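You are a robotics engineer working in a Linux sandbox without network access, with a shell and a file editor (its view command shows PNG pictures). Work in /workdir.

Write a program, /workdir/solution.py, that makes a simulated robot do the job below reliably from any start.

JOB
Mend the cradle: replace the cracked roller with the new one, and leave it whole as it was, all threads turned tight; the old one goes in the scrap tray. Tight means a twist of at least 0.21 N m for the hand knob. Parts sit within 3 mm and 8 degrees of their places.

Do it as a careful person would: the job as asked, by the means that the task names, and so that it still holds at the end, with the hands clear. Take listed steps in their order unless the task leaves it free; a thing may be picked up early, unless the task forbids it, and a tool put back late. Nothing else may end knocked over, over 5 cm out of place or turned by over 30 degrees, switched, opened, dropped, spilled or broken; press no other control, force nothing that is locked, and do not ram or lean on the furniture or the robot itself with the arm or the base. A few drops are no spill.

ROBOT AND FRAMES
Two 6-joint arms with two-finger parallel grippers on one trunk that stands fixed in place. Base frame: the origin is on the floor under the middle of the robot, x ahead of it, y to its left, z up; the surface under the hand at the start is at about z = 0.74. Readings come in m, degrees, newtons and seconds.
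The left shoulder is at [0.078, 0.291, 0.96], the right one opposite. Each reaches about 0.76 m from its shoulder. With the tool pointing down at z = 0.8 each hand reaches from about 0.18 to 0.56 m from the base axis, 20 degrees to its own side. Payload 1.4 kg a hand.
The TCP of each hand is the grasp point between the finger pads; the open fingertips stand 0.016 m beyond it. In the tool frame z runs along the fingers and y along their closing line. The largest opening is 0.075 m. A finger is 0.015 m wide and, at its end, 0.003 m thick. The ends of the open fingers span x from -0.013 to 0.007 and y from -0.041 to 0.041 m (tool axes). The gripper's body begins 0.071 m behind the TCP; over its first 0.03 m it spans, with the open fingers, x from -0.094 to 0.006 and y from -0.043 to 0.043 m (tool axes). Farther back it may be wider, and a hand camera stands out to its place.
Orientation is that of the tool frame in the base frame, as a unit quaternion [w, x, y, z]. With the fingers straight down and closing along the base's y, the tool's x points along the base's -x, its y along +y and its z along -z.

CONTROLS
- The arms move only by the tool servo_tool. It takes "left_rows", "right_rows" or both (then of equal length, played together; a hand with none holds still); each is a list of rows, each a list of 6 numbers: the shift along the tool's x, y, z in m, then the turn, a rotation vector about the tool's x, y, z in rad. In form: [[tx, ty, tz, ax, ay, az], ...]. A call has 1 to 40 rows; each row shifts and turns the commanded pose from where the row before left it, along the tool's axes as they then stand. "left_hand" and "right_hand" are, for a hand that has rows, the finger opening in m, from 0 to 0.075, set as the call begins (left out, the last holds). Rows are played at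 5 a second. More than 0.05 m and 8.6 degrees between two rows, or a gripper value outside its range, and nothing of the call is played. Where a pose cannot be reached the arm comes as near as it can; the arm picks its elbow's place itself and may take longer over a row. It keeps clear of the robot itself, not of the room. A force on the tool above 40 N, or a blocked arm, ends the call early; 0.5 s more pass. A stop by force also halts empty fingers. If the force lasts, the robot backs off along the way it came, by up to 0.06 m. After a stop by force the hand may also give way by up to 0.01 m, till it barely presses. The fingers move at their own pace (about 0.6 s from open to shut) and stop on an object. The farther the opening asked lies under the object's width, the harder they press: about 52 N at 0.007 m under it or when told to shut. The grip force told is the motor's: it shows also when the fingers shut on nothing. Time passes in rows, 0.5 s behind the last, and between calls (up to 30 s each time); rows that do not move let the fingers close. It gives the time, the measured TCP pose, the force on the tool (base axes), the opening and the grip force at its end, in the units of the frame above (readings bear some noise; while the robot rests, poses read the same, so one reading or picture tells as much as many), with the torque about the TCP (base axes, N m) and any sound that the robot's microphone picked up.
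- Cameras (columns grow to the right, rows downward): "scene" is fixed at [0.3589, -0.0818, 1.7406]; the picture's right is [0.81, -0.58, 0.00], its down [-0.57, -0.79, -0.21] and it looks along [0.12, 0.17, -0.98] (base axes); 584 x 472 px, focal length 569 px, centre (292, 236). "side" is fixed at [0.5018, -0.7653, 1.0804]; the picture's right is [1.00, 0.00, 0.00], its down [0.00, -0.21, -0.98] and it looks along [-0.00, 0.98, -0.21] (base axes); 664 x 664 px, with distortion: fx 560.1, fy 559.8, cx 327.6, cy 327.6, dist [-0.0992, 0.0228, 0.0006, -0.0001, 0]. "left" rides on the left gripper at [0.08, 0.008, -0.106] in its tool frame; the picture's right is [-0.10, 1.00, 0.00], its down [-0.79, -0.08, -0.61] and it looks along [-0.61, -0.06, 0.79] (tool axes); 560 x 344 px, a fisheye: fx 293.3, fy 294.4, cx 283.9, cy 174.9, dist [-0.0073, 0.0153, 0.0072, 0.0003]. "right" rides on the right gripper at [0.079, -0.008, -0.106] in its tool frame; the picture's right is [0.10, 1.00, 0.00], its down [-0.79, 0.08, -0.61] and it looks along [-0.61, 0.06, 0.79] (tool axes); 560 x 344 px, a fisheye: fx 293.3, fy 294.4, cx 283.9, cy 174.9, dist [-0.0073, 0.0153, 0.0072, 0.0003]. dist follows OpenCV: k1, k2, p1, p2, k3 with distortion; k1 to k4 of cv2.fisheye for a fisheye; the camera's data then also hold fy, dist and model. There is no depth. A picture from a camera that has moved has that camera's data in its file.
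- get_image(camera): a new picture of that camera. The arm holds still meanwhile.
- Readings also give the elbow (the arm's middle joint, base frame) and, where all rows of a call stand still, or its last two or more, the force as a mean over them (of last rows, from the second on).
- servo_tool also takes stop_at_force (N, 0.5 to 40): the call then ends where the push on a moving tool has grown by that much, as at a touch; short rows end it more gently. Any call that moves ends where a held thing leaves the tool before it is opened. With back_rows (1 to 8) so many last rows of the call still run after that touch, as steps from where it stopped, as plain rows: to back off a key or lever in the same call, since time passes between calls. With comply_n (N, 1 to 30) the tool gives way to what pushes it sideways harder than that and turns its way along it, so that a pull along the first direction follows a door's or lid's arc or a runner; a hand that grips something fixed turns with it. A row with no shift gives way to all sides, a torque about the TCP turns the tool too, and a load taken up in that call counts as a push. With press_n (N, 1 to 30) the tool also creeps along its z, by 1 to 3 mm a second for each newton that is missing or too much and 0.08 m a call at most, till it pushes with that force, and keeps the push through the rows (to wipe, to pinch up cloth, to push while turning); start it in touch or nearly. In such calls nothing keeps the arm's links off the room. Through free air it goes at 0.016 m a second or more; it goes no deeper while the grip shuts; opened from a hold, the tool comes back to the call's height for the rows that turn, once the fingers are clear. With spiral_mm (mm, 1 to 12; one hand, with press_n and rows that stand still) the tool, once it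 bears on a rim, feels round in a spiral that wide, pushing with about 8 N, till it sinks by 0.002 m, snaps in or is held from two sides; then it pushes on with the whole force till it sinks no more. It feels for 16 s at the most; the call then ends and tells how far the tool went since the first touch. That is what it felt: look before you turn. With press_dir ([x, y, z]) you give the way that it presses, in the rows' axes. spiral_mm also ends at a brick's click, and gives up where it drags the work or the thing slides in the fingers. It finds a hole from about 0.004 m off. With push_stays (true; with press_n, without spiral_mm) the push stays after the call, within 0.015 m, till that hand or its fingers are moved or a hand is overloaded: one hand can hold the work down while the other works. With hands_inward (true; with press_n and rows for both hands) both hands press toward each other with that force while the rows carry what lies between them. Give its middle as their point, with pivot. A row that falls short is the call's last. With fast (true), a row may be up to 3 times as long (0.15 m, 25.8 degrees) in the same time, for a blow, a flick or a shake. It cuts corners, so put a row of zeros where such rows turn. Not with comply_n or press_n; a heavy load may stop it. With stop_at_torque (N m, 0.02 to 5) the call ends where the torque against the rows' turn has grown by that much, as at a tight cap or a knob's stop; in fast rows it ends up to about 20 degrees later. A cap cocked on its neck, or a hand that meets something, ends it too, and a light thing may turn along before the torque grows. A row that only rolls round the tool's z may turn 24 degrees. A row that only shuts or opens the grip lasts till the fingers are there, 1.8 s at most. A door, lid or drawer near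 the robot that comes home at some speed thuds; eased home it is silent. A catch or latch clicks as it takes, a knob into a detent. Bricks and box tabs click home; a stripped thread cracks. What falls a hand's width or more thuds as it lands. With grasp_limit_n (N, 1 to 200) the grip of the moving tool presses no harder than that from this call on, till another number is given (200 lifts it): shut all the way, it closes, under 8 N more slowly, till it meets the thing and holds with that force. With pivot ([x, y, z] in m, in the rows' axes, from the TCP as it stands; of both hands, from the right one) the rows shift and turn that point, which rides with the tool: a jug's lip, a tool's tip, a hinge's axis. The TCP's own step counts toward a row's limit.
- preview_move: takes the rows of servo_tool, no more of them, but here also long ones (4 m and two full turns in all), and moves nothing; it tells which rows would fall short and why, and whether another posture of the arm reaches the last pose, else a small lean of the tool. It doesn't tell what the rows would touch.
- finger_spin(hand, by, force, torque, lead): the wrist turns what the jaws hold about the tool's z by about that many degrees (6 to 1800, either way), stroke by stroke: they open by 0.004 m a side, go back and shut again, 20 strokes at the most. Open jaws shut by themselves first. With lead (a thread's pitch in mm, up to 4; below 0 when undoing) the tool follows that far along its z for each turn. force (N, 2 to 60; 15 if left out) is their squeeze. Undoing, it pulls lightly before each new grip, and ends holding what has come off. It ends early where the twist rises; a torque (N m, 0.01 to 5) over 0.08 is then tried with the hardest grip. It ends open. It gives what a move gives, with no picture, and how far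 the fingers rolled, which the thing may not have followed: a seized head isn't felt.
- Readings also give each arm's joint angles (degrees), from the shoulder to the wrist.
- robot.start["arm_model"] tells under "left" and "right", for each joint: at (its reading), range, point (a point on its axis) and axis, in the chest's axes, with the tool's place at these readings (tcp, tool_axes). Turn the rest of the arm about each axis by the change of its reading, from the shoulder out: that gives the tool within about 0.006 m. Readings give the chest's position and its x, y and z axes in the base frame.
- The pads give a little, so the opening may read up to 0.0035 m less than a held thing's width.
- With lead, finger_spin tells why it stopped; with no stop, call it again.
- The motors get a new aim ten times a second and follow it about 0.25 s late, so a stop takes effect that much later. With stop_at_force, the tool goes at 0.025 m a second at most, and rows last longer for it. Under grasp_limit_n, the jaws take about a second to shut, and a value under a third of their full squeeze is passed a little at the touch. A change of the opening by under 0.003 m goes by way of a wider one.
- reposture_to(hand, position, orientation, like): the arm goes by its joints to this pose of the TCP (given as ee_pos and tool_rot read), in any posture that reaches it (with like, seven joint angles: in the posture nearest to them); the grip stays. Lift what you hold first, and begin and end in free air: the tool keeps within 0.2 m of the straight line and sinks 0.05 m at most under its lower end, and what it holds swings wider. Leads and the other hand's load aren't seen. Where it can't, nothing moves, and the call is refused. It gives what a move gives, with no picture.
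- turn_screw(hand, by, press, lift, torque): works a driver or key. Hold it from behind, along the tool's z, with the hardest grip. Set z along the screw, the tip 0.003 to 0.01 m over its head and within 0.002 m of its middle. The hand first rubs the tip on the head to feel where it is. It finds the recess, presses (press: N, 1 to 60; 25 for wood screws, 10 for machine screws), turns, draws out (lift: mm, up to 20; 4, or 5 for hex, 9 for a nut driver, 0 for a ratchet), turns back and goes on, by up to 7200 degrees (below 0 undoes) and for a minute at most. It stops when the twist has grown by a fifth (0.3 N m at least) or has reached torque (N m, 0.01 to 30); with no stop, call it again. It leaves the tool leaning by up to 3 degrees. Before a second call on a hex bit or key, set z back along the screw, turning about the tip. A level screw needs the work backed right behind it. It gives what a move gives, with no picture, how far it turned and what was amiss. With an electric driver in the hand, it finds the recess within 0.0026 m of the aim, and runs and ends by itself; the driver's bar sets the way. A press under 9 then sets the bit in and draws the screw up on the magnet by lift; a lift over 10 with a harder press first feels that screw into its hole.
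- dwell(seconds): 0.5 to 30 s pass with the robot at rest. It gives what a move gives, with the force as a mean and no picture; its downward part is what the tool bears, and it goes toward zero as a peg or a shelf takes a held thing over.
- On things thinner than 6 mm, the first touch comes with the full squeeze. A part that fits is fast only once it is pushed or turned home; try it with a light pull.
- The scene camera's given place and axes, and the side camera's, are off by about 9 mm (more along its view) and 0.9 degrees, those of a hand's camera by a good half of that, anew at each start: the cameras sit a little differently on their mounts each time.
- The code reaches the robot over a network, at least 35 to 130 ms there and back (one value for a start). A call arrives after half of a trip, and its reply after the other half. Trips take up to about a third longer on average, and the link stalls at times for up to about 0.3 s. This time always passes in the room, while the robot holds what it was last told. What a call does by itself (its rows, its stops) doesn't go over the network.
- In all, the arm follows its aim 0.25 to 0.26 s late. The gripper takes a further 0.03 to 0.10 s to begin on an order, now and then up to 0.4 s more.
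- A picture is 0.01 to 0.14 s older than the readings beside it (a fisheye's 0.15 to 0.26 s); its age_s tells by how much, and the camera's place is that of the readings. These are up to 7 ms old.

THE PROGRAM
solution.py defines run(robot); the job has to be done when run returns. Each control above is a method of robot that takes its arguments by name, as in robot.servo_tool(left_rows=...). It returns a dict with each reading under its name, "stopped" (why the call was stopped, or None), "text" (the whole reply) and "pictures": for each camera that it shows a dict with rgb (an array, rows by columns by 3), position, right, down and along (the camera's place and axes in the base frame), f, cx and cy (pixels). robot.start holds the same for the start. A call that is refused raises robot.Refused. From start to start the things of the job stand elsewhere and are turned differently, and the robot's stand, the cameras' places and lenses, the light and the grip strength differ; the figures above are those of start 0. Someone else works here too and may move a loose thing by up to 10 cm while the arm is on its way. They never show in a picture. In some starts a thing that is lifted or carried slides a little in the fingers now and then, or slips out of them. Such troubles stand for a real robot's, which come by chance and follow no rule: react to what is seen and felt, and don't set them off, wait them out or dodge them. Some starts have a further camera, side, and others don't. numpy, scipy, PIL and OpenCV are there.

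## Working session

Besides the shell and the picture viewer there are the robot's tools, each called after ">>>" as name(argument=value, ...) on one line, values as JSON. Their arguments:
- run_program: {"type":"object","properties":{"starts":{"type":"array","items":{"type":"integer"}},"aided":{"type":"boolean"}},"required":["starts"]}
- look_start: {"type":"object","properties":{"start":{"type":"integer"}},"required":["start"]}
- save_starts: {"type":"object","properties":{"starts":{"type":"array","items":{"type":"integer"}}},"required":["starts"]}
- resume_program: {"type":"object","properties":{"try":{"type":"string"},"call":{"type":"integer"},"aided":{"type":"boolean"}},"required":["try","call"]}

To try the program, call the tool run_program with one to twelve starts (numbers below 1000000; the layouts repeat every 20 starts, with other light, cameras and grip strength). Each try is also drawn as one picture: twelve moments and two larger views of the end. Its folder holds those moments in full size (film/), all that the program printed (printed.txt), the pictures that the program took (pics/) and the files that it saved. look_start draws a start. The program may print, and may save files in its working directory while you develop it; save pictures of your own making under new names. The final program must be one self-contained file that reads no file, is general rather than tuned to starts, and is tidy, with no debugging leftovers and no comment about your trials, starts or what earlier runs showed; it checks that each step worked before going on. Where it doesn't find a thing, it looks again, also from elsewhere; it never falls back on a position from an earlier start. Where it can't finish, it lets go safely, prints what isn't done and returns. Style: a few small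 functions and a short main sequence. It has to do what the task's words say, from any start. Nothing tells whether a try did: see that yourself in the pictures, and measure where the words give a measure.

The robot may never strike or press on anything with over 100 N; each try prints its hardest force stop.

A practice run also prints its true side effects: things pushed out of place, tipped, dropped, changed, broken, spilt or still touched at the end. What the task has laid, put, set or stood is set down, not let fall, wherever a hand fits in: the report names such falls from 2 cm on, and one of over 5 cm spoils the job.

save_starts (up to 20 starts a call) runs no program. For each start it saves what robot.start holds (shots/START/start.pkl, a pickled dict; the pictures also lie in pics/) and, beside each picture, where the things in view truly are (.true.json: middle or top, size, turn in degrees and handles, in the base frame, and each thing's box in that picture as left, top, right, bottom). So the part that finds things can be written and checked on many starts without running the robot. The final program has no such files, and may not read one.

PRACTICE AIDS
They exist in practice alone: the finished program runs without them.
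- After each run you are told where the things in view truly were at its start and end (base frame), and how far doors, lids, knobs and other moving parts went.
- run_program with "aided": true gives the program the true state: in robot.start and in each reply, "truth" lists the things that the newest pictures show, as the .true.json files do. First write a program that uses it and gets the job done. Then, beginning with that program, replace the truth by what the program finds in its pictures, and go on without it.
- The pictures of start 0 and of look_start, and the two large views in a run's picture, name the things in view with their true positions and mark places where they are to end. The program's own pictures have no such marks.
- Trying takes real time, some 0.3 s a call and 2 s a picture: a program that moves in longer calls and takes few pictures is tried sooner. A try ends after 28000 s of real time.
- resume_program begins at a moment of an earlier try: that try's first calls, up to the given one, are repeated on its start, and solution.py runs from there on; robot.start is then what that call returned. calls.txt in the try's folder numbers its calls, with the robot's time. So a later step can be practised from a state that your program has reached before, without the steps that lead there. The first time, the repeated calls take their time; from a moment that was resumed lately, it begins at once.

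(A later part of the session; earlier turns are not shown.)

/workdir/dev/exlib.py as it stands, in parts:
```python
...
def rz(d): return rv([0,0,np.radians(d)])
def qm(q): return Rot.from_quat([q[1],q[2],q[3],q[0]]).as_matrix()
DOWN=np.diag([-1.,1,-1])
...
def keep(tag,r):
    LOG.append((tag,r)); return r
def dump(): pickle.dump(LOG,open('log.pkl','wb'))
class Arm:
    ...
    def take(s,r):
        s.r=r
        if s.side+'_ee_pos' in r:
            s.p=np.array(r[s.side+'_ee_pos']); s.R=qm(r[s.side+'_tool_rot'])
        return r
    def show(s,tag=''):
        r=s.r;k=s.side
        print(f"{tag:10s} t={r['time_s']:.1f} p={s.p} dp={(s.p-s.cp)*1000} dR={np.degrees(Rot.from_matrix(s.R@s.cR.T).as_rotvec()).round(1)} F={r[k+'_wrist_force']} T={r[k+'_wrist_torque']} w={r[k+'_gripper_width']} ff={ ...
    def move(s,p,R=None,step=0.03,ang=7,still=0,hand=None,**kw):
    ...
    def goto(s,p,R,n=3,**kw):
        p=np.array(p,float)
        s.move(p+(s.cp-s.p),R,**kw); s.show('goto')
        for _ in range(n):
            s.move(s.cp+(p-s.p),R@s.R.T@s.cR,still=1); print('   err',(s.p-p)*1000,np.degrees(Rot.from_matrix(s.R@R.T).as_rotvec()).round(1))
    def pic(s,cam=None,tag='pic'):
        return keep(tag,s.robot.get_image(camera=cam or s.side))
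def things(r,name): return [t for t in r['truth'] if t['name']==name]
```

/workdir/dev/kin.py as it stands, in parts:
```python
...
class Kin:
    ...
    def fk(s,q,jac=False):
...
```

```bash
cd /workdir; ls runs/002_start6 runs/002_start6/*/; head -c 3500 runs/002_start6/printed.txt | cut -c1-400; head -5 runs/002_start6/calls.txt | cut -c1-300; cat > dev/mont.py <<'EOF'
import sys,cv2,numpy as np
# usage: mont.py out cols scale files...
out,cols,sc=sys.argv[1],int(sys.argv[2]),float(sys.argv[3])
ims=[]
for f in sys.argv[4:]:
    crop=None
    if '@' in f: f,c=f.split('@'); crop=list(map(int,c.split(',')))
    im=cv2.imread(f)
    if crop: im=im[crop[1]:crop[3],crop[0]:crop[2]]
    im=cv2.resize(im,None,fx=sc,fy=sc,interpolation=cv2.INTER_CUBIC if sc>1 else cv2.INTER_AREA)
    cv2.putText(im,f.split('/')[-1][:-4],(3,14),0,0.5,(0,0,255),1); ims.append(im)
H=max(i.shape[0] for i in ims);W=max(i.shape[1] for i in ims)
rows=(len(ims)+cols-1)//cols
c=np.zeros((rows*H,cols*W,3),np.uint8)
for n,i in enumerate(ims): c[n//cols*H:n//cols*H+i.shape[0],n%cols*W:n%cols*W+i.shape[1]]=i
cv2.imwrite(out,c)
EOF
python3 dev/mont.py v/a.png 2 1.5 runs/002_start6/pics/0*[1-9]_right.png
```

```text
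runs/002_start6:
calls.txt
film
film.png
log.pkl
pics
printed.txt
solution.py

runs/002_start6/film/:
00_0s.png
01_6s.png
02_6s.png
03_11s.png
04_17s.png
05_23s.png
06_23s.png
07_29s.png
08_35s.png
09_35s.png
10_35s.png
11_35s.png

runs/002_start6/pics/:
000_left.json
000_left.png
000_right.json
000_right.png
000_scene.json
000_scene.png
000_side.json
000_side.png
026_right.json
026_right.png
028_right.json
028_right.png
031_right.json
031_right.png
033_right.json
033_right.png
040_right.json
040_right.png
046_right.json
046_right.png
047_side.json
047_side.png
048_scene.json
048_scene.png
dict_keys(['stopped', 'text', 'time_s', 'left_ee_pos', 'left_tool_rot', 'left_wrist_force', 'left_wrist_torque', 'left_gripper_width', 'left_finger_force', 'left_joint angles', 'left_elbow', 'right_ee_pos', 'right_tool_rot', 'right_wrist_force', 'right_wrist_torque', 'right_gripper_width', 'right_finger_force', 'right_joint angles', 'right_elbow', 'chest position', 'chest axes', 'truth', 'pictures
[{'name': 'roller cradle', 'centre': [0.428, -0.221, 0.775], 'size': [0.224, 0.16, 0.071], 'yaw': -72.0, 'tilt': 0, 'foot_top_z': [0.74, 0.811]}, {'name': 'roller', 'centre': [0.41, -0.168, 0.782], 'size': [0.048, 0.148, 0.048], 'yaw': -72.0, 'tilt': 0, 'foot_top_z': [0.758, 0.806]}, {'name': 'roller', 'centre': [0.329, -0.448, 0.764], 'size': [0.048, 0.148, 0.048], 'yaw': 102.0, 'tilt': 0, 'foot_
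zero       t=1.2 p=[ 0.288  -0.345   0.9698] dp=[0.2 0.2 0. ] dR=[0. 0. 0.] F=[-0.2, 0.5, 0.2] T=[0.04, 0.01, 0.02] w=0.0752 ff=0.1 stop=None
time_s: 1.2
left_ee_pos: [0.2729, -0.0193, 0.9736]
left_tool_rot: [0.007, 0.008, 1.0, -0.007]
left_wrist_force: [0.2, 0.5, -0.3]
left_mean force: [0.15, 0.19, -0.07]
left_wrist_torque: [0.05, -0.01, 0.0]
left_gripper_width: 0.075
left_finger_force: 0.1
left_joint angles: [51.3, 30.7, 0.0, 66.8, 81.4, 90.1, 50.4]
left_elbow: [0.158, 0.1772, 1.1862]
right_ee_pos: [0.288, -0.345, 0.9698]
right_tool_rot: [0.006, -0.01, 1.0, 0.004]
right_wrist_force: [-0.2, 0.5, 0.2]
right_mean force: [-0.12, 0.03, -0.03]
right_wrist_torque: [0.04, 0.01, 0.02]
right_gripper_width: 0.0752
right_finger_force: 0.1
right_joint angles: [-9.6, 0.2, 0.0, 106.6, 72.6, 89.5, -10.7]
right_elbow: [0.0814, -0.3021, 1.2248]
right joints allow a turn about the tool's z of: [140.0, -110.0]
chest position: [-0.0002, 0.0001, 0.9599]
chest axes: [[1.0, 0.0, 0.0], [0.0, 1.0, 0.0], [0.0, 0.0, 1.0]]
dict_keys(['stopped', 'text', 'time_s', 'left_ee_pos', 'left_tool_rot', 'left_wrist_force', 'left_mean force', 'left_wrist_torque', 'left_gripper_width', 'left_finger_force', 'left_joint angles', 'left_elbow', 'right_ee_pos', 'right_tool_rot', 'right_wrist_force', 'right_mean force', 'right_wrist_torque', 'right_gripper_width', 'right_finger_force', 'right_joint angles', 'right_elbow', "right join
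1 1.2 s servo_tool
2 2.4 s servo_tool
3 3.1 s servo_tool
4 3.9 s servo_tool
5 4.7 s servo_tool
```

View /workdir/v/a.png

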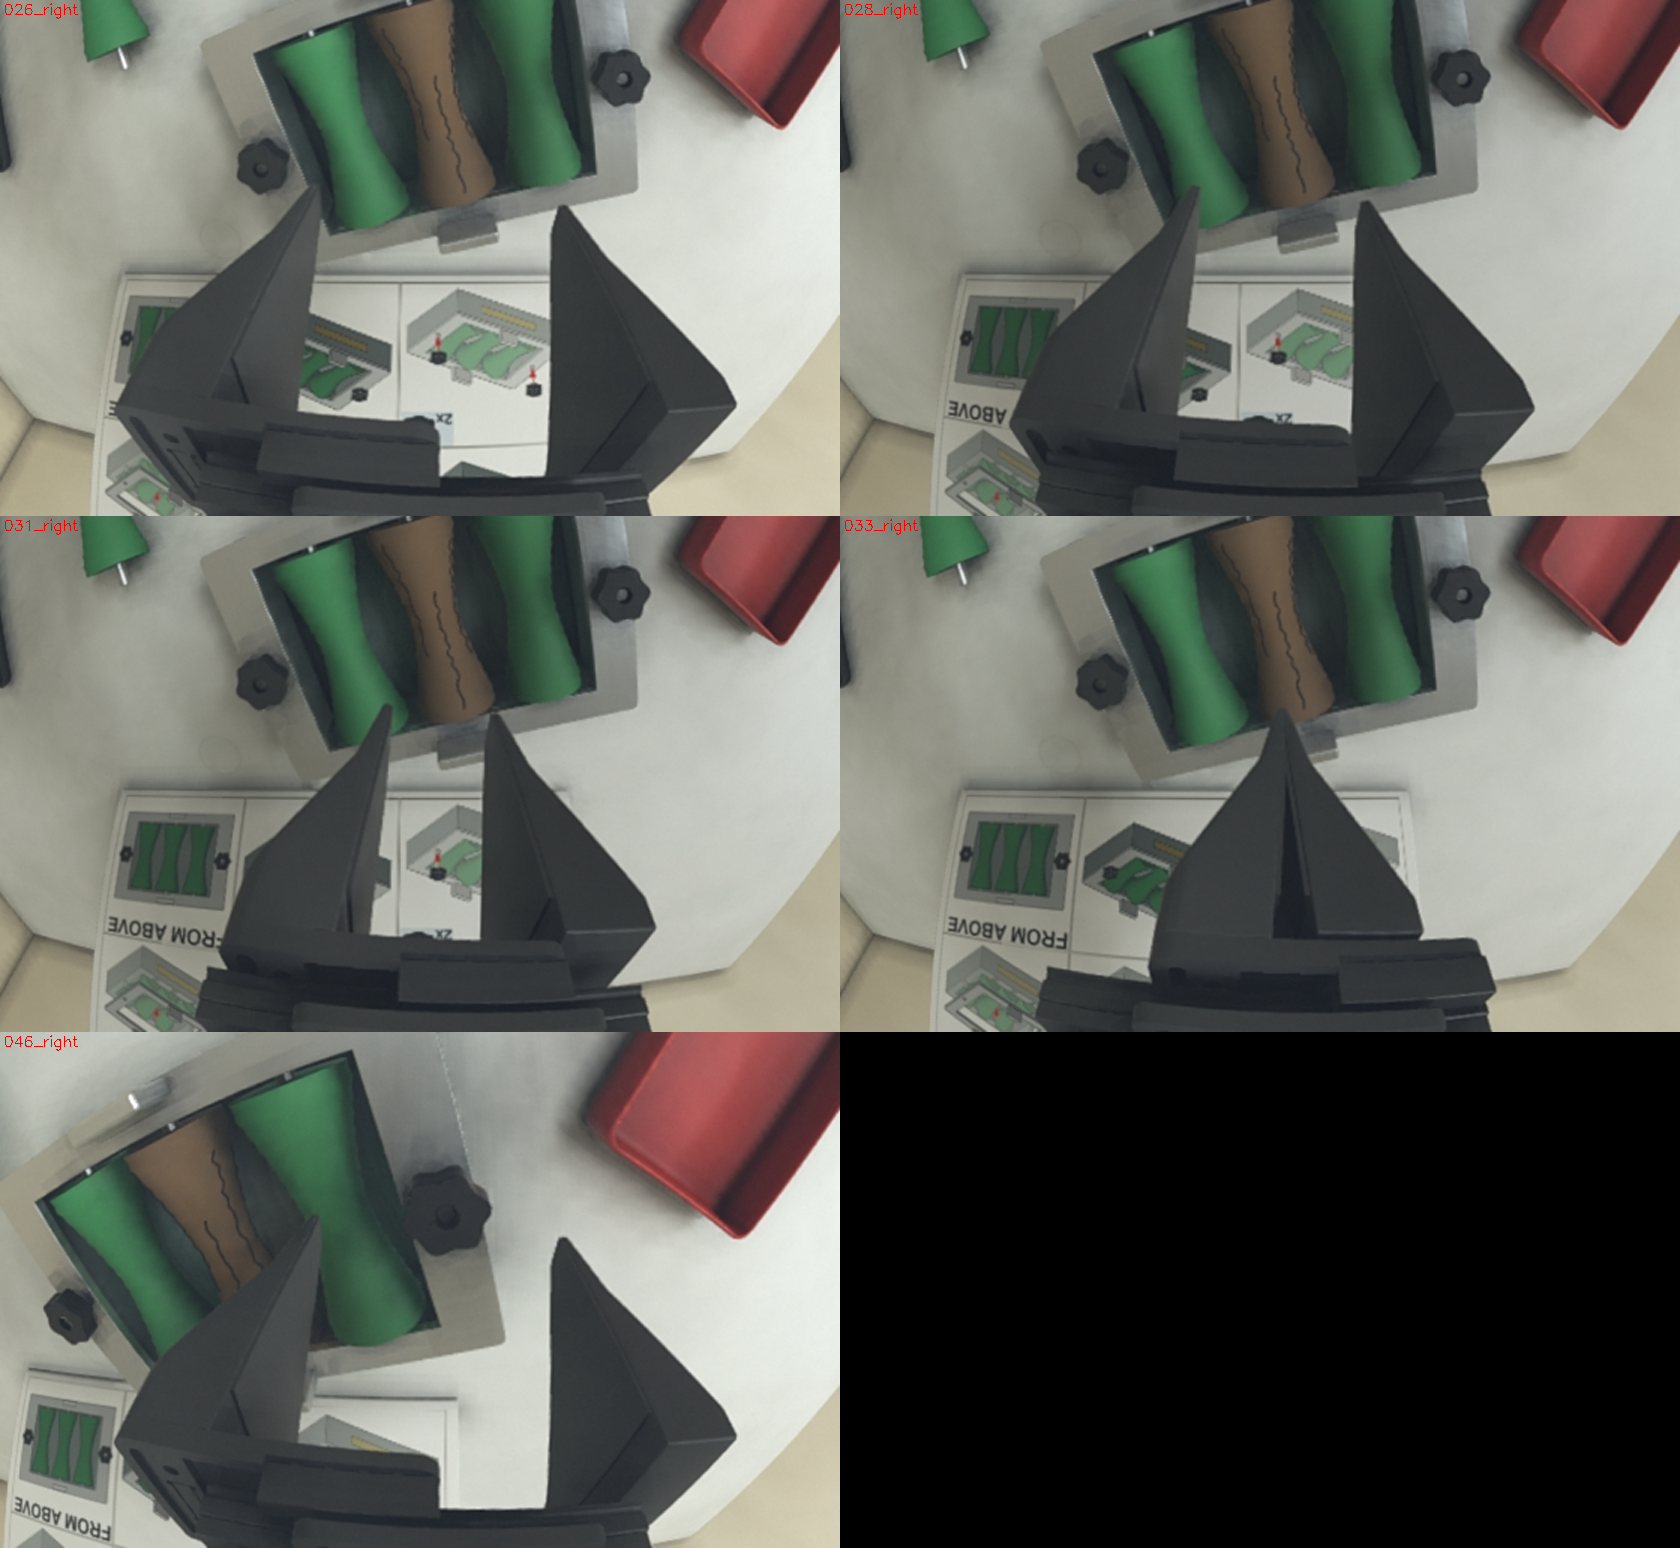

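```bash
cd /workdir; cat > dev/ex2.py <<'EOF'
def short(r):
    return ' | '.join(l for l in r['text'].split('\n') if not l.startswith(('left','chest','right_','time_s','right joints')))
def kn(r): return [(t['centre'],t['yaw'],t['tilt']) for t in r['truth'] if t['name'] in('hand knob','roller cradle')]
def run(robot):
    keep('start',robot.start)
    a=Arm(robot,'right')
    k=[np.array(t['centre']) for t in things(robot.start,'hand knob')][0]
    R=rz(18)@DOWN
    a.goto(k+[0,0,0.05],R,hand=0.05); a.pic()
    a.goto(k+[0,0,0.012],R,n=2); a.pic(); a.pic('side')
    a.move(a.cp,hand=0.0,still=3,grasp_limit_n=15); a.show('grip'); print(kn(a.pic()))
    for i in range(6):
        r=a.take(keep('spin',robot.finger_spin(hand='right',by=-360,force=15,torque=0.6,lead=-1.25)))
        a.show('spin'); print(short(r)); print(kn(a.pic()))
        if r['right_gripper_width']<0.033: break
    a.pic('side')
    dump()
EOF
cat dev/exlib.py dev/ex2.py > solution.py
```

```text
(no output)
```

>>> run_program(starts=[6], aided=true)

```text
start 6: the program ran to its end; ended at 120 s after 17 calls; force stops 0; side effects: turn knob0 is still touched; picture: runs/003_start6/film.png
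truly, at the start (base frame, m): roller cradle middle [0.428, -0.221, 0.775], turned -72.0 degrees; roller middle [0.41, -0.168, 0.782], turned -72.0 degrees; roller middle [0.329, -0.448, 0.764], turned 102.0 degrees; roller middle [0.445, -0.274, 0.782], turned -72.0 degrees; keeper frame middle [0.428, -0.221, 0.807], turned -72.0 degrees; hand knob middle [0.396, -0.124, 0.806], turned -72.0 degrees; hand knob middle [0.459, -0.318, 0.806], turned -72.0 degrees; cracked roller middle [0.428, -0.221, 0.782], turned -72.0 degrees; turn scrap top [0.307, 0.029, 0.744], turned -112.0 degrees; scrap tray middle [0.307, 0.029, 0.757], turned -112.0 degrees; spares tray middle [0.376, -0.648, 0.746], turned -103.0 degrees; roller leaflet middle [0.683, -0.301, 0.873], turned -87.0 degrees
truly, at the end (base frame, m): roller cradle middle [0.428, -0.221, 0.775], turned -72.0 degrees; roller middle [0.41, -0.168, 0.782], turned -72.0 degrees; roller middle [0.329, -0.448, 0.764], turned 102.0 degrees; roller middle [0.445, -0.273, 0.782], turned -72.0 degrees; keeper frame middle [0.428, -0.221, 0.807], turned -72.0 degrees; hand knob middle [0.396, -0.124, 0.806], turned 73.0 degrees; hand knob middle [0.459, -0.318, 0.806], turned -72.0 degrees; cracked roller middle [0.427, -0.22, 0.782], turned -72.0 degrees; turn scrap top [0.307, 0.029, 0.744], turned -112.0 degrees; scrap tray middle [0.307, 0.029, 0.757], turned -112.0 degrees; roller leaflet middle [0.683, -0.301, 0.873], turned -87.0 degrees
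goto       t=2.6 p=[ 0.39   -0.1264  0.8591] dp=[-6.  -2.4  3.1] dR=[0.5 0.8 0.5] F=[-3.6, -1.7, -0.4] T=[0.03, 0.06, 0.06] w=0.0499 ff=0.0 stop=None
   err [ 1.5 -0.1  1.6] [ 0.1 -0.1 -0.3]
   err [1.6 0.  1.5] [-0.1 -0.1 -0.3]
   err [3.7 1.3 1. ] [ 0.2 -0.7 -0.2]
goto       t=6.8 p=[ 0.3982 -0.1227  0.8206] dp=[3.  0.1 9.8] dR=[ 0.3 -0.5 -0.2] F=[0.1, 0.7, 0.8] T=[-0.02, 0.03, 0.0] w=0.0499 ff=0.1 stop=None
   err [1.  0.9 0.7] [ 0.2 -0.4 -0.2]
   err [ 0.1  0.4 -0.9] [ 0.  -0.2 -0.2]
grip       t=11.6 p=[ 0.3954 -0.1208  0.8166] dp=[3.4 4.2 9.1] dR=[ 1.3 -1.  -0.4] F=[0.7, 1.6, 3.3] T=[0.01, 0.04, -0.06] w=0.0312 ff=14.1 stop=None
[([0.428, -0.221, 0.775], -72.0, 0), ([0.396, -0.124, 0.806], -72.0, 0), ([0.459, -0.318, 0.806], -72.0, 0)]
spin       t=88.7 p=[ 0.4016 -0.121   0.8254] dp=[ 9.6  4.  17.9] dR=[ -0.4   1.3 -16.2] F=[-1.7, -0.6, -2.0] T=[0.05, -0.04, 0.04] w=0.0749 ff=0.0 stop=None
fingers rolled: -170.0 | strokes: 3
[([0.428, -0.221, 0.775], -72.0, 0), ([0.396, -0.124, 0.806], 67.0, 0), ([0.459, -0.318, 0.806], -72.0, 0)]
spin       t=119.8 p=[ 0.3985 -0.1206  0.8182] dp=[ 6.5  4.4 10.7] dR=[  0.2   1.6 -14. ] F=[-2.1, -0.9, 0.1] T=[-0.06, 0.08, -0.07] w=0.0292 ff=9.7 stop=the arm has no room for the strokes
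fingers rolled: -13.0 | strokes: 3 | stopped: the arm has no room for the strokes
[([0.428, -0.221, 0.775], -72.0, 0), ([0.396, -0.124, 0.806], 73.0, 0), ([0.459, -0.318, 0.806], -72.0, 0)]
```

```bash
cd /workdir; cat runs/003_start6/calls.txt | tr '\n' ';'; ls runs/003_start6/pics/*png; P=runs/003_start6/pics; python3 dev/mont.py v/a.png 3 2 $(for f in $(ls $P/0*_right.png | tail -n +2); do echo $f@170,40,430,260; done) $(for f in $(ls $P/0*_side.png | tail -n +2); do echo $f; done | head -0)
```

```text
1 2.6 s servo_tool;2 3.6 s servo_tool;3 4.5 s servo_tool;4 5.5 s servo_tool;5 5.6 s get_image;6 6.8 s servo_tool;7 7.8 s servo_tool;8 8.8 s servo_tool;9 8.9 s get_image;10 9.0 s get_image;11 11.6 s servo_tool;12 11.6 s get_image;13 88.7 s finger_spin;14 88.8 s get_image;15 119.8 s finger_spin;16 119.9 s get_image;17 120.0 s get_image;runs/003_start6/pics/000_left.png
runs/003_start6/pics/000_right.png
runs/003_start6/pics/000_scene.png
runs/003_start6/pics/000_side.png
runs/003_start6/pics/006_right.png
runs/003_start6/pics/010_right.png
runs/003_start6/pics/011_side.png
runs/003_start6/pics/014_right.png
runs/003_start6/pics/017_right.png
runs/003_start6/pics/020_right.png
runs/003_start6/pics/021_side.png
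```

View /workdir/v/a.png

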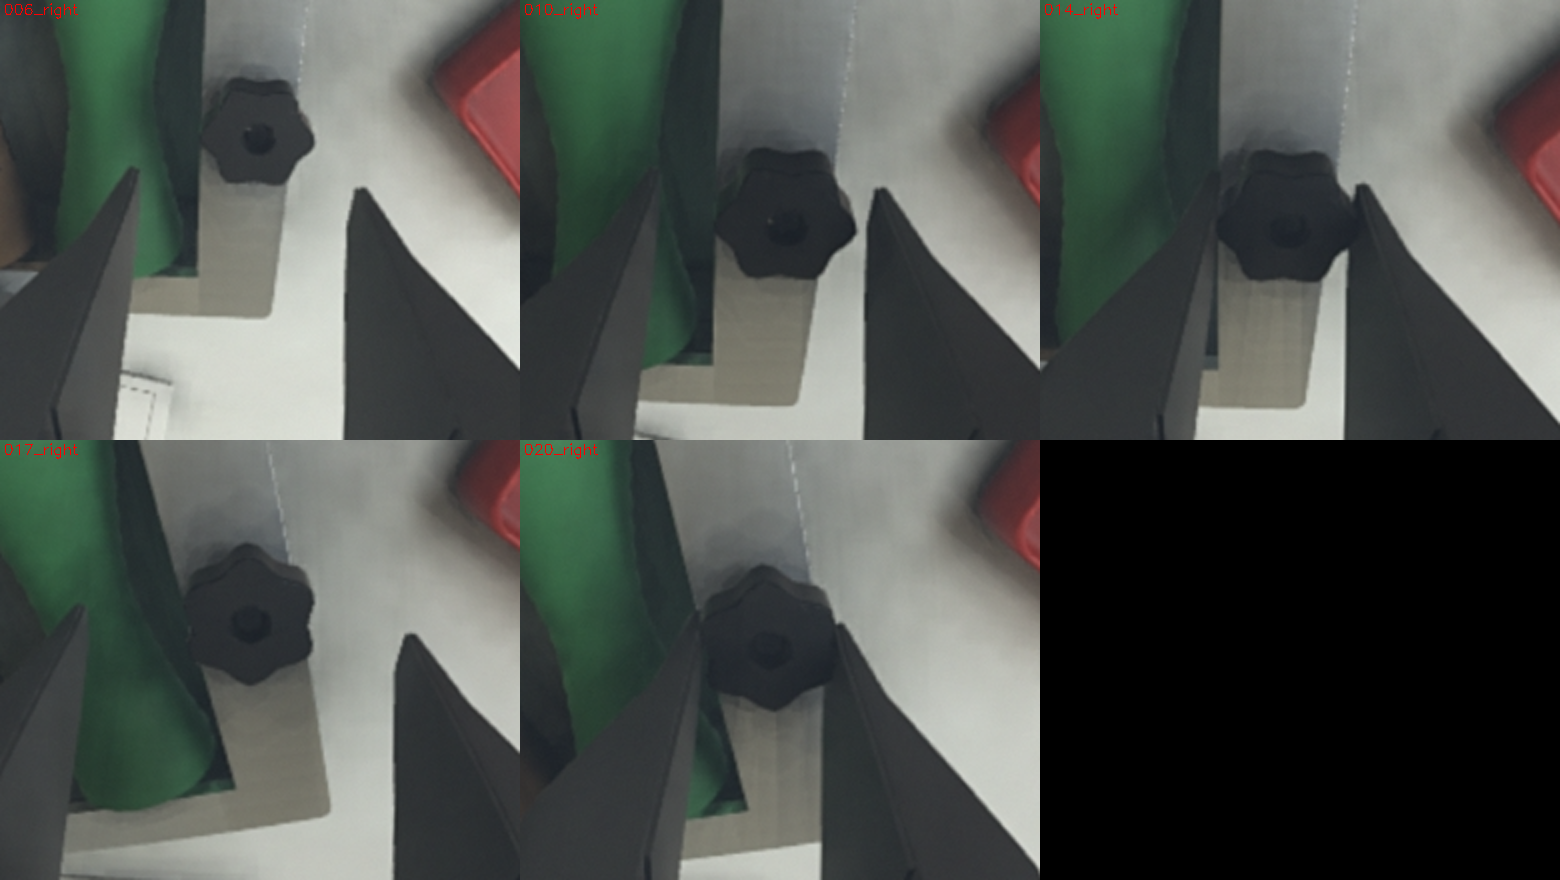

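```bash
cd /workdir; cat > dev/ex3.py <<'EOF'
def kn(r): return [(t['centre'],t['yaw'],t['tilt']) for t in r['truth'] if t['name'] in('hand knob','roller cradle')]
def run(robot):
    keep('start',robot.start)
    b=Arm(robot,'left'); b.move([0.3,0.2,1.02],DOWN); b.move([0.2,0.48,1.02],rz(50)@DOWN)
    a=Arm(robot,'right')
    k=[np.array(t['centre']) for t in things(robot.start,'hand knob')][0]
    y0=-12
    R=rz(y0)@DOWN
    a.goto(k+[0,0,0.05],R,hand=0.045); a.pic()
    a.goto(k+[0,0,0.012],R,n=2); a.pic()
    a.move(k+[0,0,0.010],R)
    for i in range(14):
        a.move(a.cp,hand=0.0,still=0,grasp_limit_n=30); a.show('grip')
        a.move(a.cp,rz(y0+120)@DOWN,ang=20); a.show('turn')
        a.move(a.cp+[0,0,0.015]); a.show('pull'); 
        r=a.pic(); print(kn(r))
        z=[t['centre'][2] for t in things(r,'hand knob') if np.hypot(*(t['centre'][:2]-k[:2]))<0.03]
        a.move(a.cp-[0,0,0.015]); 
        if z and z[0]>0.8195: break
        a.move(a.cp,hand=0.045); a.show('open')
        a.move([k[0],k[1],z[0]+0.004+0.006 if z else a.cp[2]],rz(y0)@DOWN,ang=20); a.show('back')
    a.pic('side')
    dump()
EOF
cat dev/exlib.py dev/ex3.py > solution.py
```

```text
(no output)
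```

>>> run_program(starts=[6], aided=true)

```text
start 6: the program ran to its end; ended at 129 s after 111 calls; force stops 0; side effects: none; picture: runs/004_start6/film.png
truly, at the start (base frame, m): roller cradle middle [0.428, -0.221, 0.775], turned -72.0 degrees; roller middle [0.41, -0.168, 0.782], turned -72.0 degrees; roller middle [0.329, -0.448, 0.764], turned 102.0 degrees; roller middle [0.445, -0.274, 0.782], turned -72.0 degrees; keeper frame middle [0.428, -0.221, 0.807], turned -72.0 degrees; hand knob middle [0.396, -0.124, 0.806], turned -72.0 degrees; hand knob middle [0.459, -0.318, 0.806], turned -72.0 degrees; cracked roller middle [0.428, -0.221, 0.782], turned -72.0 degrees; turn scrap top [0.307, 0.029, 0.744], turned -112.0 degrees; scrap tray middle [0.307, 0.029, 0.757], turned -112.0 degrees; spares tray middle [0.376, -0.648, 0.746], turned -103.0 degrees; roller leaflet middle [0.683, -0.301, 0.873], turned -87.0 degrees
truly, at the end (base frame, m): roller cradle middle [0.428, -0.221, 0.775], turned -72.0 degrees; roller middle [0.41, -0.167, 0.782], turned -72.0 degrees; roller middle [0.329, -0.448, 0.764], turned 102.0 degrees; roller middle [0.445, -0.273, 0.782], turned -72.0 degrees; keeper frame middle [0.428, -0.221, 0.807], turned -72.0 degrees; hand knob middle [0.396, -0.124, 0.812], turned 138.0 degrees; hand knob middle [0.459, -0.318, 0.806], turned -72.0 degrees; cracked roller middle [0.427, -0.22, 0.782], turned -72.0 degrees; turn scrap top [0.307, 0.029, 0.744], turned -112.0 degrees; scrap tray middle [0.307, 0.029, 0.757], turned -112.0 degrees; roller leaflet middle [0.683, -0.301, 0.873], turned -87.0 degrees
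8.6 stop=None
turn       t=107.6 p=[ 0.3979 -0.1187  0.8198] dp=[ 1.9  5.3 -0.2] dR=[ 0.8 -0.1 -2. ] F=[1.1, 3.9, 3.4] T=[0.02, -0.17, -0.04] w=0.0291 ff=29.0 stop=None
pull       t=108.4 p=[ 0.397  -0.1192  0.8208] dp=[  1.    4.8 -14.2] dR=[ 0.5  0.2 -1.1] F=[-0.1, 2.1, -3.1] T=[0.17, -0.39, -0.04] w=0.0291 ff=29.3 stop=None
[([0.428, -0.221, 0.775], -72.0, 0), ([0.396, -0.124, 0.811], -98.0, 0), ([0.459, -0.318, 0.806], -72.0, 0)]
open       t=110.4 p=[ 0.3944 -0.121   0.8169] dp=[-1.6  3.  -3.1] dR=[ 0.5  0.5 -0.4] F=[1.7, 0.8, 0.8] T=[0.01, 0.05, -0.02] w=0.0449 ff=0.1 stop=None
back       t=112.4 p=[ 0.3984 -0.1209  0.8213] dp=[2.4 3.1 0.3] dR=[ 0.7 -0.5  4.5] F=[1.2, 0.3, 0.1] T=[0.08, 0.01, 0.03] w=0.0449 ff=0.1 stop=None
grip       t=113.8 p=[ 0.3975 -0.1222  0.8205] dp=[ 1.5  1.8 -0.5] dR=[ 0.1 -0.4  1. ] F=[1.6, 1.4, 1.5] T=[-0.08, 0.0, 0.05] w=0.0306 ff=26.0 stop=None
turn       t=116.2 p=[ 0.3979 -0.1179  0.8215] dp=[1.9 6.1 0.5] dR=[ 1.  -0.3 -1.6] F=[-1.2, 2.1, 3.4] T=[0.21, -0.41, -0.04] w=0.0308 ff=31.3 stop=None
pull       t=117.0 p=[ 0.3967 -0.1187  0.8225] dp=[  0.7   5.3 -13.5] dR=[ 0.8 -0.  -1.1] F=[-1.8, 1.5, -2.5] T=[0.11, -0.39, -0.06] w=0.0308 ff=32.2 stop=None
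[([0.428, -0.221, 0.775], -72.0, 0), ([0.396, -0.124, 0.811], 21.0, 0), ([0.459, -0.318, 0.806], -72.0, 0)]
open       t=118.9 p=[ 0.3948 -0.1204  0.8192] dp=[-1.2  3.6 -1.8] dR=[ 0.7  0.4 -0.5] F=[0.2, 0.4, 0.0] T=[-0.01, 0.01, -0.03] w=0.045 ff=0.1 stop=None
back       t=120.9 p=[ 0.3971 -0.1217  0.8194] dp=[ 1.1  2.3 -1.6] dR=[ 0.6 -0.2  4.5] F=[1.6, 0.0, 1.1] T=[0.03, -0.01, 0.01] w=0.045 ff=0.1 stop=None
grip       t=122.2 p=[ 0.3963 -0.1221  0.8189] dp=[ 0.3  1.9 -2.1] dR=[0.1 0.2 1. ] F=[1.5, 1.3, 0.0] T=[-0.04, 0.03, 0.04] w=0.0303 ff=31.1 stop=None
turn       t=124.2 p=[ 0.3977 -0.119   0.8204] dp=[ 1.7  5.  -0.6] dR=[ 0.9 -0.3 -4.4] F=[0.9, 3.2, 3.6] T=[0.04, -0.18, -0.05] w=0.0304 ff=30.1 stop=None
pull       t=125.0 p=[ 0.3969 -0.1199  0.8208] dp=[  0.9   4.1 -15.2] dR=[ 0.5  0.3 -1.2] F=[1.2, 2.6, -2.6] T=[0.01, -0.34, -0.03] w=0.0304 ff=30.1 stop=None
[([0.428, -0.221, 0.775], -72.0, 0), ([0.396, -0.124, 0.812], 137.0, 0), ([0.459, -0.318, 0.806], -72.0, 0)]
open       t=126.9 p=[ 0.3932 -0.1219  0.8168] dp=[-2.8  2.1 -4.2] dR=[ 0.1  0.8 -0.4] F=[1.8, 2.0, 1.0] T=[0.01, 0.06, -0.03] w=0.0453 ff=0.0 stop=None
back       t=128.8 p=[ 0.3978 -0.1211  0.8216] dp=[ 1.8  2.9 -0.4] dR=[ 0.7 -0.3  4.5] F=[1.1, 0.0, -0.3] T=[0.06, -0.02, 0.04] w=0.0453 ff=0.1 stop=None
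```

```bash
cd /workdir; grep -v err runs/004*/printed.txt | cut -c1-190 | head -40;  grep '^\[' runs/004*/printed.txt
```

```text
goto       t=7.3 p=[ 0.3877 -0.1279  0.8592] dp=[-8.3 -3.9  3.2] dR=[0.4 0.9 1.4] F=[-3.5, -2.4, -0.3] T=[0.04, 0.06, 0.04] w=0.0451 ff=0.0 stop=None
goto       t=11.4 p=[ 0.3947 -0.124   0.8213] dp=[-1.8 -1.3 10.3] dR=[-0.1  0.  -0.7] F=[-0.7, 0.6, 0.2] T=[-0.05, 0.05, -0.03] w=0.0451 ff=0.1 stop=None
grip       t=15.6 p=[ 0.3981 -0.1221  0.8168] dp=[2.1 1.9 0.8] dR=[ 0.6 -0.5  0.1] F=[0.8, -0.2, 1.9] T=[-0.05, 0.0, 0.07] w=0.03 ff=26.4 stop=None
turn       t=17.6 p=[ 0.3969 -0.1156  0.818 ] dp=[0.9 8.4 2. ] dR=[ 1.6 -0.5 -4. ] F=[0.1, 4.0, 3.0] T=[0.07, -0.27, -0.06] w=0.0288 ff=27.6 stop=None
pull       t=18.3 p=[ 0.3959 -0.116   0.819 ] dp=[ -0.1   8.  -12. ] dR=[ 1.3  0.  -0.9] F=[-1.5, 2.6, -2.1] T=[-0.01, -0.42, -0.09] w=0.0287 ff=27.3 stop=None
[([0.428, -0.221, 0.775], -72.0, 0), ([0.396, -0.124, 0.806], 39.0, 0), ([0.459, -0.318, 0.806], -72.0, 0)]
open       t=20.2 p=[ 0.3964 -0.1169  0.8172] dp=[0.4 7.1 1.2] dR=[ 1.1 -0.1 -0.4] F=[0.9, 1.1, 0.3] T=[0.01, 0.02, -0.07] w=0.0446 ff=0.1 stop=None
back       t=22.2 p=[ 0.3965 -0.1216  0.8161] dp=[0.5 2.4 0.1] dR=[ 0.6 -0.1  4.5] F=[1.6, 0.8, -0.2] T=[0.01, 0.03, 0.03] w=0.0446 ff=0.0 stop=None
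grip       t=23.6 p=[ 0.396  -0.1217  0.8157] dp=[ 0.   2.3 -0.3] dR=[0.  0.2 0.9] F=[1.5, -0.1, 0.4] T=[-0.04, -0.03, 0.06] w=0.0304 ff=31.8 stop=None
turn       t=25.6 p=[ 0.3978 -0.1195  0.8169] dp=[1.8 4.5 0.9] dR=[ 0.7 -0.4 -4.5] F=[0.2, 2.6, 4.1] T=[0.21, -0.43, -0.07] w=0.0304 ff=31.3 stop=None
pull       t=26.4 p=[ 0.3971 -0.1198  0.8175] dp=[  1.1   4.2 -13.5] dR=[ 0.5  0.1 -1.5] F=[-0.6, 2.5, -2.2] T=[0.13, -0.57, -0.07] w=0.0304 ff=31.4 stop=None
[([0.428, -0.221, 0.775], -72.0, 0), ([0.396, -0.124, 0.807], 158.0, 0), ([0.459, -0.318, 0.806], -72.0, 0)]
open       t=28.3 p=[ 0.3959 -0.1208  0.816 ] dp=[-0.1  3.2 -0. ] dR=[ 0.4  0.3 -0.8] F=[2.9, 1.0, 2.3] T=[-0.02, 0.03, -0.02] w=0.0456 ff=0.1 stop=None
back       t=30.4 p=[ 0.3985 -0.1217  0.8178] dp=[2.5 2.3 0.8] dR=[ 0.6 -0.5  2.7] F=[1.7, 0.7, 0.6] T=[0.01, 0.0, 0.07] w=0.0456 ff=0.1 stop=None
grip       t=31.7 p=[ 0.397  -0.1221  0.8168] dp=[ 1.   1.9 -0.2] dR=[ 0.2 -0.1  0.7] F=[0.4, 1.2, 0.9] T=[-0.06, 0.03, 0.03] w=0.0307 ff=31.4 stop=None
turn       t=33.7 p=[ 0.3977 -0.1183  0.8183] dp=[1.7 5.7 1.3] dR=[ 0.9 -0.3 -4.5] F=[0.1, 3.3, 3.8] T=[0.05, -0.33, -0.07] w=0.0305 ff=31.9 stop=None
pull       t=34.5 p=[ 0.3967 -0.119   0.8191] dp=[  0.7   5.  -12.9] dR=[ 0.6  0.3 -1.3] F=[-0.5, 1.8, -3.1] T=[-0.02, -0.49, -0.04] w=0.0305 ff=30.9 stop=None
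[([0.428, -0.221, 0.775], -72.0, 0), ([0.396, -0.124, 0.807], -86.0, 0), ([0.459, -0.318, 0.806], -72.0, 0)]
open       t=36.4 p=[ 0.3949 -0.1204  0.8158] dp=[-1.1  3.6 -1.2] dR=[ 0.5  0.5 -0.5] F=[1.6, 1.8, 1.3] T=[0.02, -0.05, -0.05] w=0.0453 ff=0.1 stop=None
back       t=38.4 p=[ 0.399  -0.1202  0.8193] dp=[3.  3.8 2.3] dR=[ 0.9 -0.6  4.4] F=[1.7, 0.6, 1.4] T=[0.06, 0.02, 0.03] w=0.0453 ff=0.1 stop=None
grip       t=39.8 p=[ 0.3971 -0.1221  0.8176] dp=[1.1 1.9 0.6] dR=[-0.  -0.1  0.9] F=[1.2, 0.6, 1.5] T=[0.04, 0.03, 0.0] w=0.0294 ff=25.7 stop=None
turn       t=41.7 p=[ 0.3978 -0.1186  0.8188] dp=[1.8 5.4 1.8] dR=[ 1.2 -0.3 -4.4] F=[-0.1, 3.1, 3.3] T=[0.12, -0.29, -0.06] w=0.0291 ff=29.1 stop=None
pull       t=42.5 p=[ 0.397  -0.1192  0.8196] dp=[  1.    4.8 -12.4] dR=[ 0.9  0.2 -1.2] F=[0.3, 1.8, -1.7] T=[0.13, -0.42, -0.08] w=0.029 ff=29.6 stop=None
[([0.428, -0.221, 0.775], -72.0, 0), ([0.396, -0.124, 0.808], 36.0, 0), ([0.459, -0.318, 0.806], -72.0, 0)]
open       t=44.4 p=[ 0.397  -0.1195  0.8178] dp=[1.  4.5 0.8] dR=[ 0.8  0.1 -0.6] F=[1.6, 1.2, 0.6] T=[0.0, 0.07, -0.05] w=0.045 ff=0.1 stop=None
back       t=46.4 p=[ 0.3973 -0.1218  0.8179] dp=[ 1.3  2.2 -0.1] dR=[ 0.7 -0.2  4.4] F=[1.2, 1.7, 0.5] T=[0.05, -0.02, 0.0] w=0.045 ff=0.1 stop=None
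grip       t=47.7 p=[ 0.3972 -0.1221  0.8175] dp=[ 1.2  1.9 -0.5] dR=[ 0.2 -0.   0.6] F=[1.9, 1.3, 1.0] T=[-0.07, 0.05, 0.04] w=0.031 ff=25.4 stop=None
turn       t=49.7 p=[ 0.3977 -0.1186  0.8189] dp=[1.7 5.4 0.9] dR=[ 0.9 -0.4 -4.4] F=[1.6, 3.9, 3.6] T=[0.07, -0.27, -0.03] w=0.031 ff=26.0 stop=None
pull       t=50.5 p=[ 0.3969 -0.1191  0.8196] dp=[  0.9   4.9 -13.4] dR=[ 0.6  0.1 -1.2] F=[0.4, 2.3, -2.4] T=[0.06, -0.41, -0.1] w=0.031 ff=26.4 stop=None
[([0.428, -0.221, 0.775], -72.0, 0), ([0.396, -0.124, 0.808], 155.0, 0), ([0.459, -0.318, 0.806], -72.0, 0)]
open       t=52.4 p=[ 0.3955 -0.1196  0.8174] dp=[-0.5  4.4 -0.6] dR=[ 0.5  0.2 -0.6] F=[2.4, 0.4, 0.2] T=[-0.01, 0.03, -0.05] w=0.0447 ff=0.2 stop=None
back       t=54.3 p=[ 0.4    -0.1218  0.8201] dp=[4.  2.2 2.1] dR=[ 0.8 -0.8  4.4] F=[2.2, 0.7, -0.4] T=[0.04, 0.0, 0.02] w=0.0447 ff=0.0 stop=None
grip       t=55.7 p=[ 0.3982 -0.1224  0.8185] dp=[2.2 1.6 0.5] dR=[ 0.1 -0.4  0.9] F=[2.3, 0.4, 1.4] T=[0.0, -0.01, 0.09] w=0.0301 ff=30.9 stop=None
turn       t=57.7 p=[ 0.3978 -0.1176  0.82  ] dp=[1.8 6.4 2. ] dR=[ 1.  -0.2 -4.4] F=[0.3, 3.9, 4.0] T=[-0.03, -0.29, -0.02] w=0.0302 ff=30.9 stop=None
pull       t=58.5 p=[ 0.3968 -0.1181  0.8206] dp=[  0.8   5.9 -12.4] dR=[ 0.9  0.1 -1.1] F=[0.5, 2.7, -3.6] T=[0.04, -0.41, -0.09] w=0.0302 ff=30.9 stop=None
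[([0.428, -0.221, 0.775], -72.0, 0), ([0.396, -0.124, 0.808], -88.0, 0), ([0.459, -0.318, 0.806], -72.0, 0)]
open       t=60.4 p=[ 0.3946 -0.1196  0.8175] dp=[-1.4  4.4 -0.5] dR=[ 0.5  0.3 -0.5] F=[1.9, 1.9, 0.1] T=[-0.02, 0.0, -0.08] w=0.0451 ff=0.1 stop=None
back       t=62.3 p=[ 0.3983 -0.1214  0.8191] dp=[2.3 2.6 1.1] dR=[ 0.7 -0.5  4.5] F=[1.5, 0.2, 0.2] T=[0.04, -0.04, -0.01] w=0.0451 ff=0.0 stop=None
grip       t=64.1 p=[ 0.397  -0.1221  0.8179] dp=[ 1.   1.9 -0.1] dR=[ 0.1 -0.2  0.7] F=[2.3, 0.1, 2.6] T=[-0.06, 0.0, 0.04] w=0.0297 ff=26.0 stop=None
turn       t=66.1 p=[ 0.3976 -0.1185  0.8191] dp=[1.6 5.5 1.1] dR=[ 1.  -0.4 -4.4] F=[0.6, 2.1, 3.7] T=[0.24, -0.27, -0.06] w=0.029 ff=28.5 stop=None
[([0.428, -0.221, 0.775], -72.0, 0), ([0.396, -0.124, 0.806], 39.0, 0), ([0.459, -0.318, 0.806], -72.0, 0)]
[([0.428, -0.221, 0.775], -72.0, 0), ([0.396, -0.124, 0.807], 158.0, 0), ([0.459, -0.318, 0.806], -72.0, 0)]
[([0.428, -0.221, 0.775], -72.0, 0), ([0.396, -0.124, 0.807], -86.0, 0), ([0.459, -0.318, 0.806], -72.0, 0)]
[([0.428, -0.221, 0.775], -72.0, 0), ([0.396, -0.124, 0.808], 36.0, 0), ([0.459, -0.318, 0.806], -72.0, 0)]
[([0.428, -0.221, 0.775], -72.0, 0), ([0.396, -0.124, 0.808], 155.0, 0), ([0.459, -0.318, 0.806], -72.0, 0)]
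[([0.428, -0.221, 0.775], -72.0, 0), ([0.396, -0.124, 0.808], -88.0, 0), ([0.459, -0.318, 0.806], -72.0, 0)]
[([0.428, -0.221, 0.775], -72.0, 0), ([0.396, -0.124, 0.809], 36.0, 0), ([0.459, -0.318, 0.806], -72.0, 0)]
[([0.428, -0.221, 0.775], -72.0, 0), ([0.396, -0.124, 0.809], 155.0, 0), ([0.459, -0.318, 0.806], -72.0, 0)]
[([0.428, -0.221, 0.775], -72.0, 0), ([0.396, -0.124, 0.81], -96.0, 0), ([0.459, -0.318, 0.806], -72.0, 0)]
[([0.428, -0.221, 0.775], -72.0, 0), ([0.396, -0.124, 0.81], 23.0, 0), ([0.459, -0.318, 0.806], -72.0, 0)]
[([0.428, -0.221, 0.775], -72.0, 0), ([0.396, -0.124, 0.81], 139.0, 0), ([0.459, -0.318, 0.806], -72.0, 0)]
[([0.428, -0.221, 0.775], -72.0, 0), ([0.396, -0.124, 0.811], -98.0, 0), ([0.459, -0.318, 0.806], -72.0, 0)]
[([0.428, -0.221, 0.775], -72.0, 0), ([0.396, -0.124, 0.811], 21.0, 0), ([0.459, -0.318, 0.806], -72.0, 0)]
[([0.428, -0.221, 0.775], -72.0, 0), ([0.396, -0.124, 0.812], 137.0, 0), ([0.459, -0.318, 0.806], -72.0, 0)]
```

```bash
cd /workdir; python3 -c "
import pickle
L=pickle.load(open('runs/004_start6/log.pkl','rb'))
t,r=L[-2]; print(t,list(r.keys())); print(r.get('pictures')); print(str(r.get('truth'))[:600])
t,r=L[-1]; print(t,r['text'],r['taken'],{k:v for k,v in r['pictures']['side'].items() if k!='rgb'})
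for i,(t,r) in enumerate(L[20:34]):
    print(t,[ (x['centre'],x['yaw']) for x in r.get('truth',[]) if x['name']=='hand knob'][:1])
"; tail -3 runs/004*/calls.txt; cd dev; cat > fr.py <<'EOF'
from kin import *
import sys
L=pickle.load(open(sys.argv[1],'rb'))
k=Kin(L[0][1],'right')
from exlib import qm
E=[]
for t,r in L:
    if 'right_ee_pos' in r:
        q=np.radians(np.array(r['right_joint angles'])[J]); p,R=k.fk(q)
        E.append(np.r_[(p-r['right_ee_pos'])*1000,np.degrees(Rot.from_matrix(R@qm(r['right_tool_rot']).T).as_rotvec())])
print(np.mean(E,0),np.std(E,0))
EOF
python3 fr.py ../runs/004_start6/log.pkl
```

```text
move ['stopped', 'text', 'time_s', 'left_ee_pos', 'left_tool_rot', 'left_wrist_force', 'left_wrist_torque', 'left_gripper_width', 'left_finger_force', 'left_joint angles', 'left_elbow', 'right_ee_pos', 'right_tool_rot', 'right_wrist_force', 'right_wrist_torque', 'right_gripper_width', 'right_finger_force', 'right_joint angles', 'right_elbow', "right joints allow a turn about the tool's z of", 'chest position', 'chest axes', 'truth', 'pictures']
{}
[{'name': 'roller cradle', 'centre': [0.428, -0.221, 0.775], 'size': [0.224, 0.16, 0.071], 'yaw': -72.0, 'tilt': 0, 'foot_top_z': [0.74, 0.811]}, {'name': 'roller', 'centre': [0.41, -0.167, 0.782], 'size': [0.048, 0.148, 0.048], 'yaw': -72.0, 'tilt': 15, 'foot_top_z': [0.752, 0.811]}, {'name': 'roller', 'centre': [0.329, -0.448, 0.764], 'size': [0.048, 0.148, 0.048], 'yaw': 102.0, 'tilt': 0, 'foot_top_z': [0.74, 0.788]}, {'name': 'roller', 'centre': [0.445, -0.273, 0.782], 'size': [0.048, 0.148, 0.048], 'yaw': -72.0, 'tilt': 15, 'foot_top_z': [0.752, 0.811]}, {'name': 'keeper frame', 'centre':
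pic taken  {'position': array([0.1052, 0.6154, 1.0561]), 'right': array([-0.9508, -0.3097,  0.    ]), 'down': array([-0.0744,  0.2285, -0.9707]), 'along': array([ 0.3006, -0.923 , -0.2403]), 'f': 757.9, 'cx': 327.6, 'cy': 327.6, 'fy': 757.5, 'dist': array([-0.0992,  0.0228,  0.0006, -0.0001,  0.    ]), 'model': 'radial', 'age_s': 0.114}
move [([0.396, -0.124, 0.806], 40.0)]
move [([0.396, -0.124, 0.807], 155.0)]
move [([0.396, -0.124, 0.807], 158.0)]
pic [([0.396, -0.124, 0.807], 158.0)]
move [([0.396, -0.124, 0.807], 158.0)]
move [([0.396, -0.124, 0.807], 158.0)]
move [([0.396, -0.124, 0.807], 158.0)]
move [([0.396, -0.124, 0.807], 157.0)]
move [([0.396, -0.124, 0.807], -89.0)]
move [([0.396, -0.124, 0.807], -86.0)]
pic [([0.396, -0.124, 0.807], -86.0)]
move [([0.396, -0.124, 0.807], -85.0)]
move [([0.396, -0.124, 0.807], -85.0)]
move [([0.396, -0.124, 0.807], -85.0)]
109 126.9 s servo_tool
110 128.8 s servo_tool
111 128.9 s get_image
[-0.176   0.0396 -0.0732 -0.0071  0.0029 -0.0025] [0.2361 0.2081 0.228  0.0548 0.0632 0.0609]
```

```bash
cd /workdir; cat > dev/ex4.py <<'EOF'
def kz(r,k): 
    t=min(things(r,'hand knob'),key=lambda t:np.hypot(*(t['centre'][:2]-k[:2]))); return t['centre'],t['yaw'],t['tilt']
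def run(robot):
    keep('start',robot.start)
    a=Arm(robot,'right'); k=np.array([0.396,-0.124,0.806])
    a.cp=np.array([0.396,-0.124,0.822]); a.cR=rz(-12)@DOWN
    a.pic()
    y0=-12-60
    a.move(a.cp,rz(y0)@DOWN,ang=23)
    for i in range(14):
        w=Rot.from_rotvec([0,0,-np.radians(22.5)]).as_rotvec()
        rows=[[0]*6]*3+[[0,0,0,0,0,-np.radians(22.5)]]*8+[[0,0,-0.02,0,0,0]]
        a.take(keep('turn',robot.servo_tool(right_rows=rows,right_hand=0.02,grasp_limit_n=200)))
        a.cR=rz(y0+180)@DOWN; a.cp=a.cp+[0,0,0.02]; a.show('turn'); c=kz(a.r,k); print(c)
        if c[0][2]>0.8215: break
        a.move(a.cp-[0,0,0.02]); 
        rows=[[0]*6]*2+[[0,0,0,0,0,np.radians(22.5)]]*8
        dz=c[0][2]+0.010-a.cp[2]; rows[0]=[0,0,-dz,0,0,0]
        a.take(keep('back',robot.servo_tool(right_rows=rows,right_hand=0.045))); a.cR=rz(y0)@DOWN; a.cp=a.cp+[0,0,dz]; a.show('back')
    a.pic(); a.move(a.cp+[0,0,0.02]); a.show('up'); print(kz(a.r,k)); a.pic()
    a.move(a.cp,rz(18)@DOWN,ang=20); a.pic(); a.pic('side')
    print(a.cp)
    dump()
EOF
cat dev/exlib.py dev/ex4.py > solution.py
```

```text
(no output)
```

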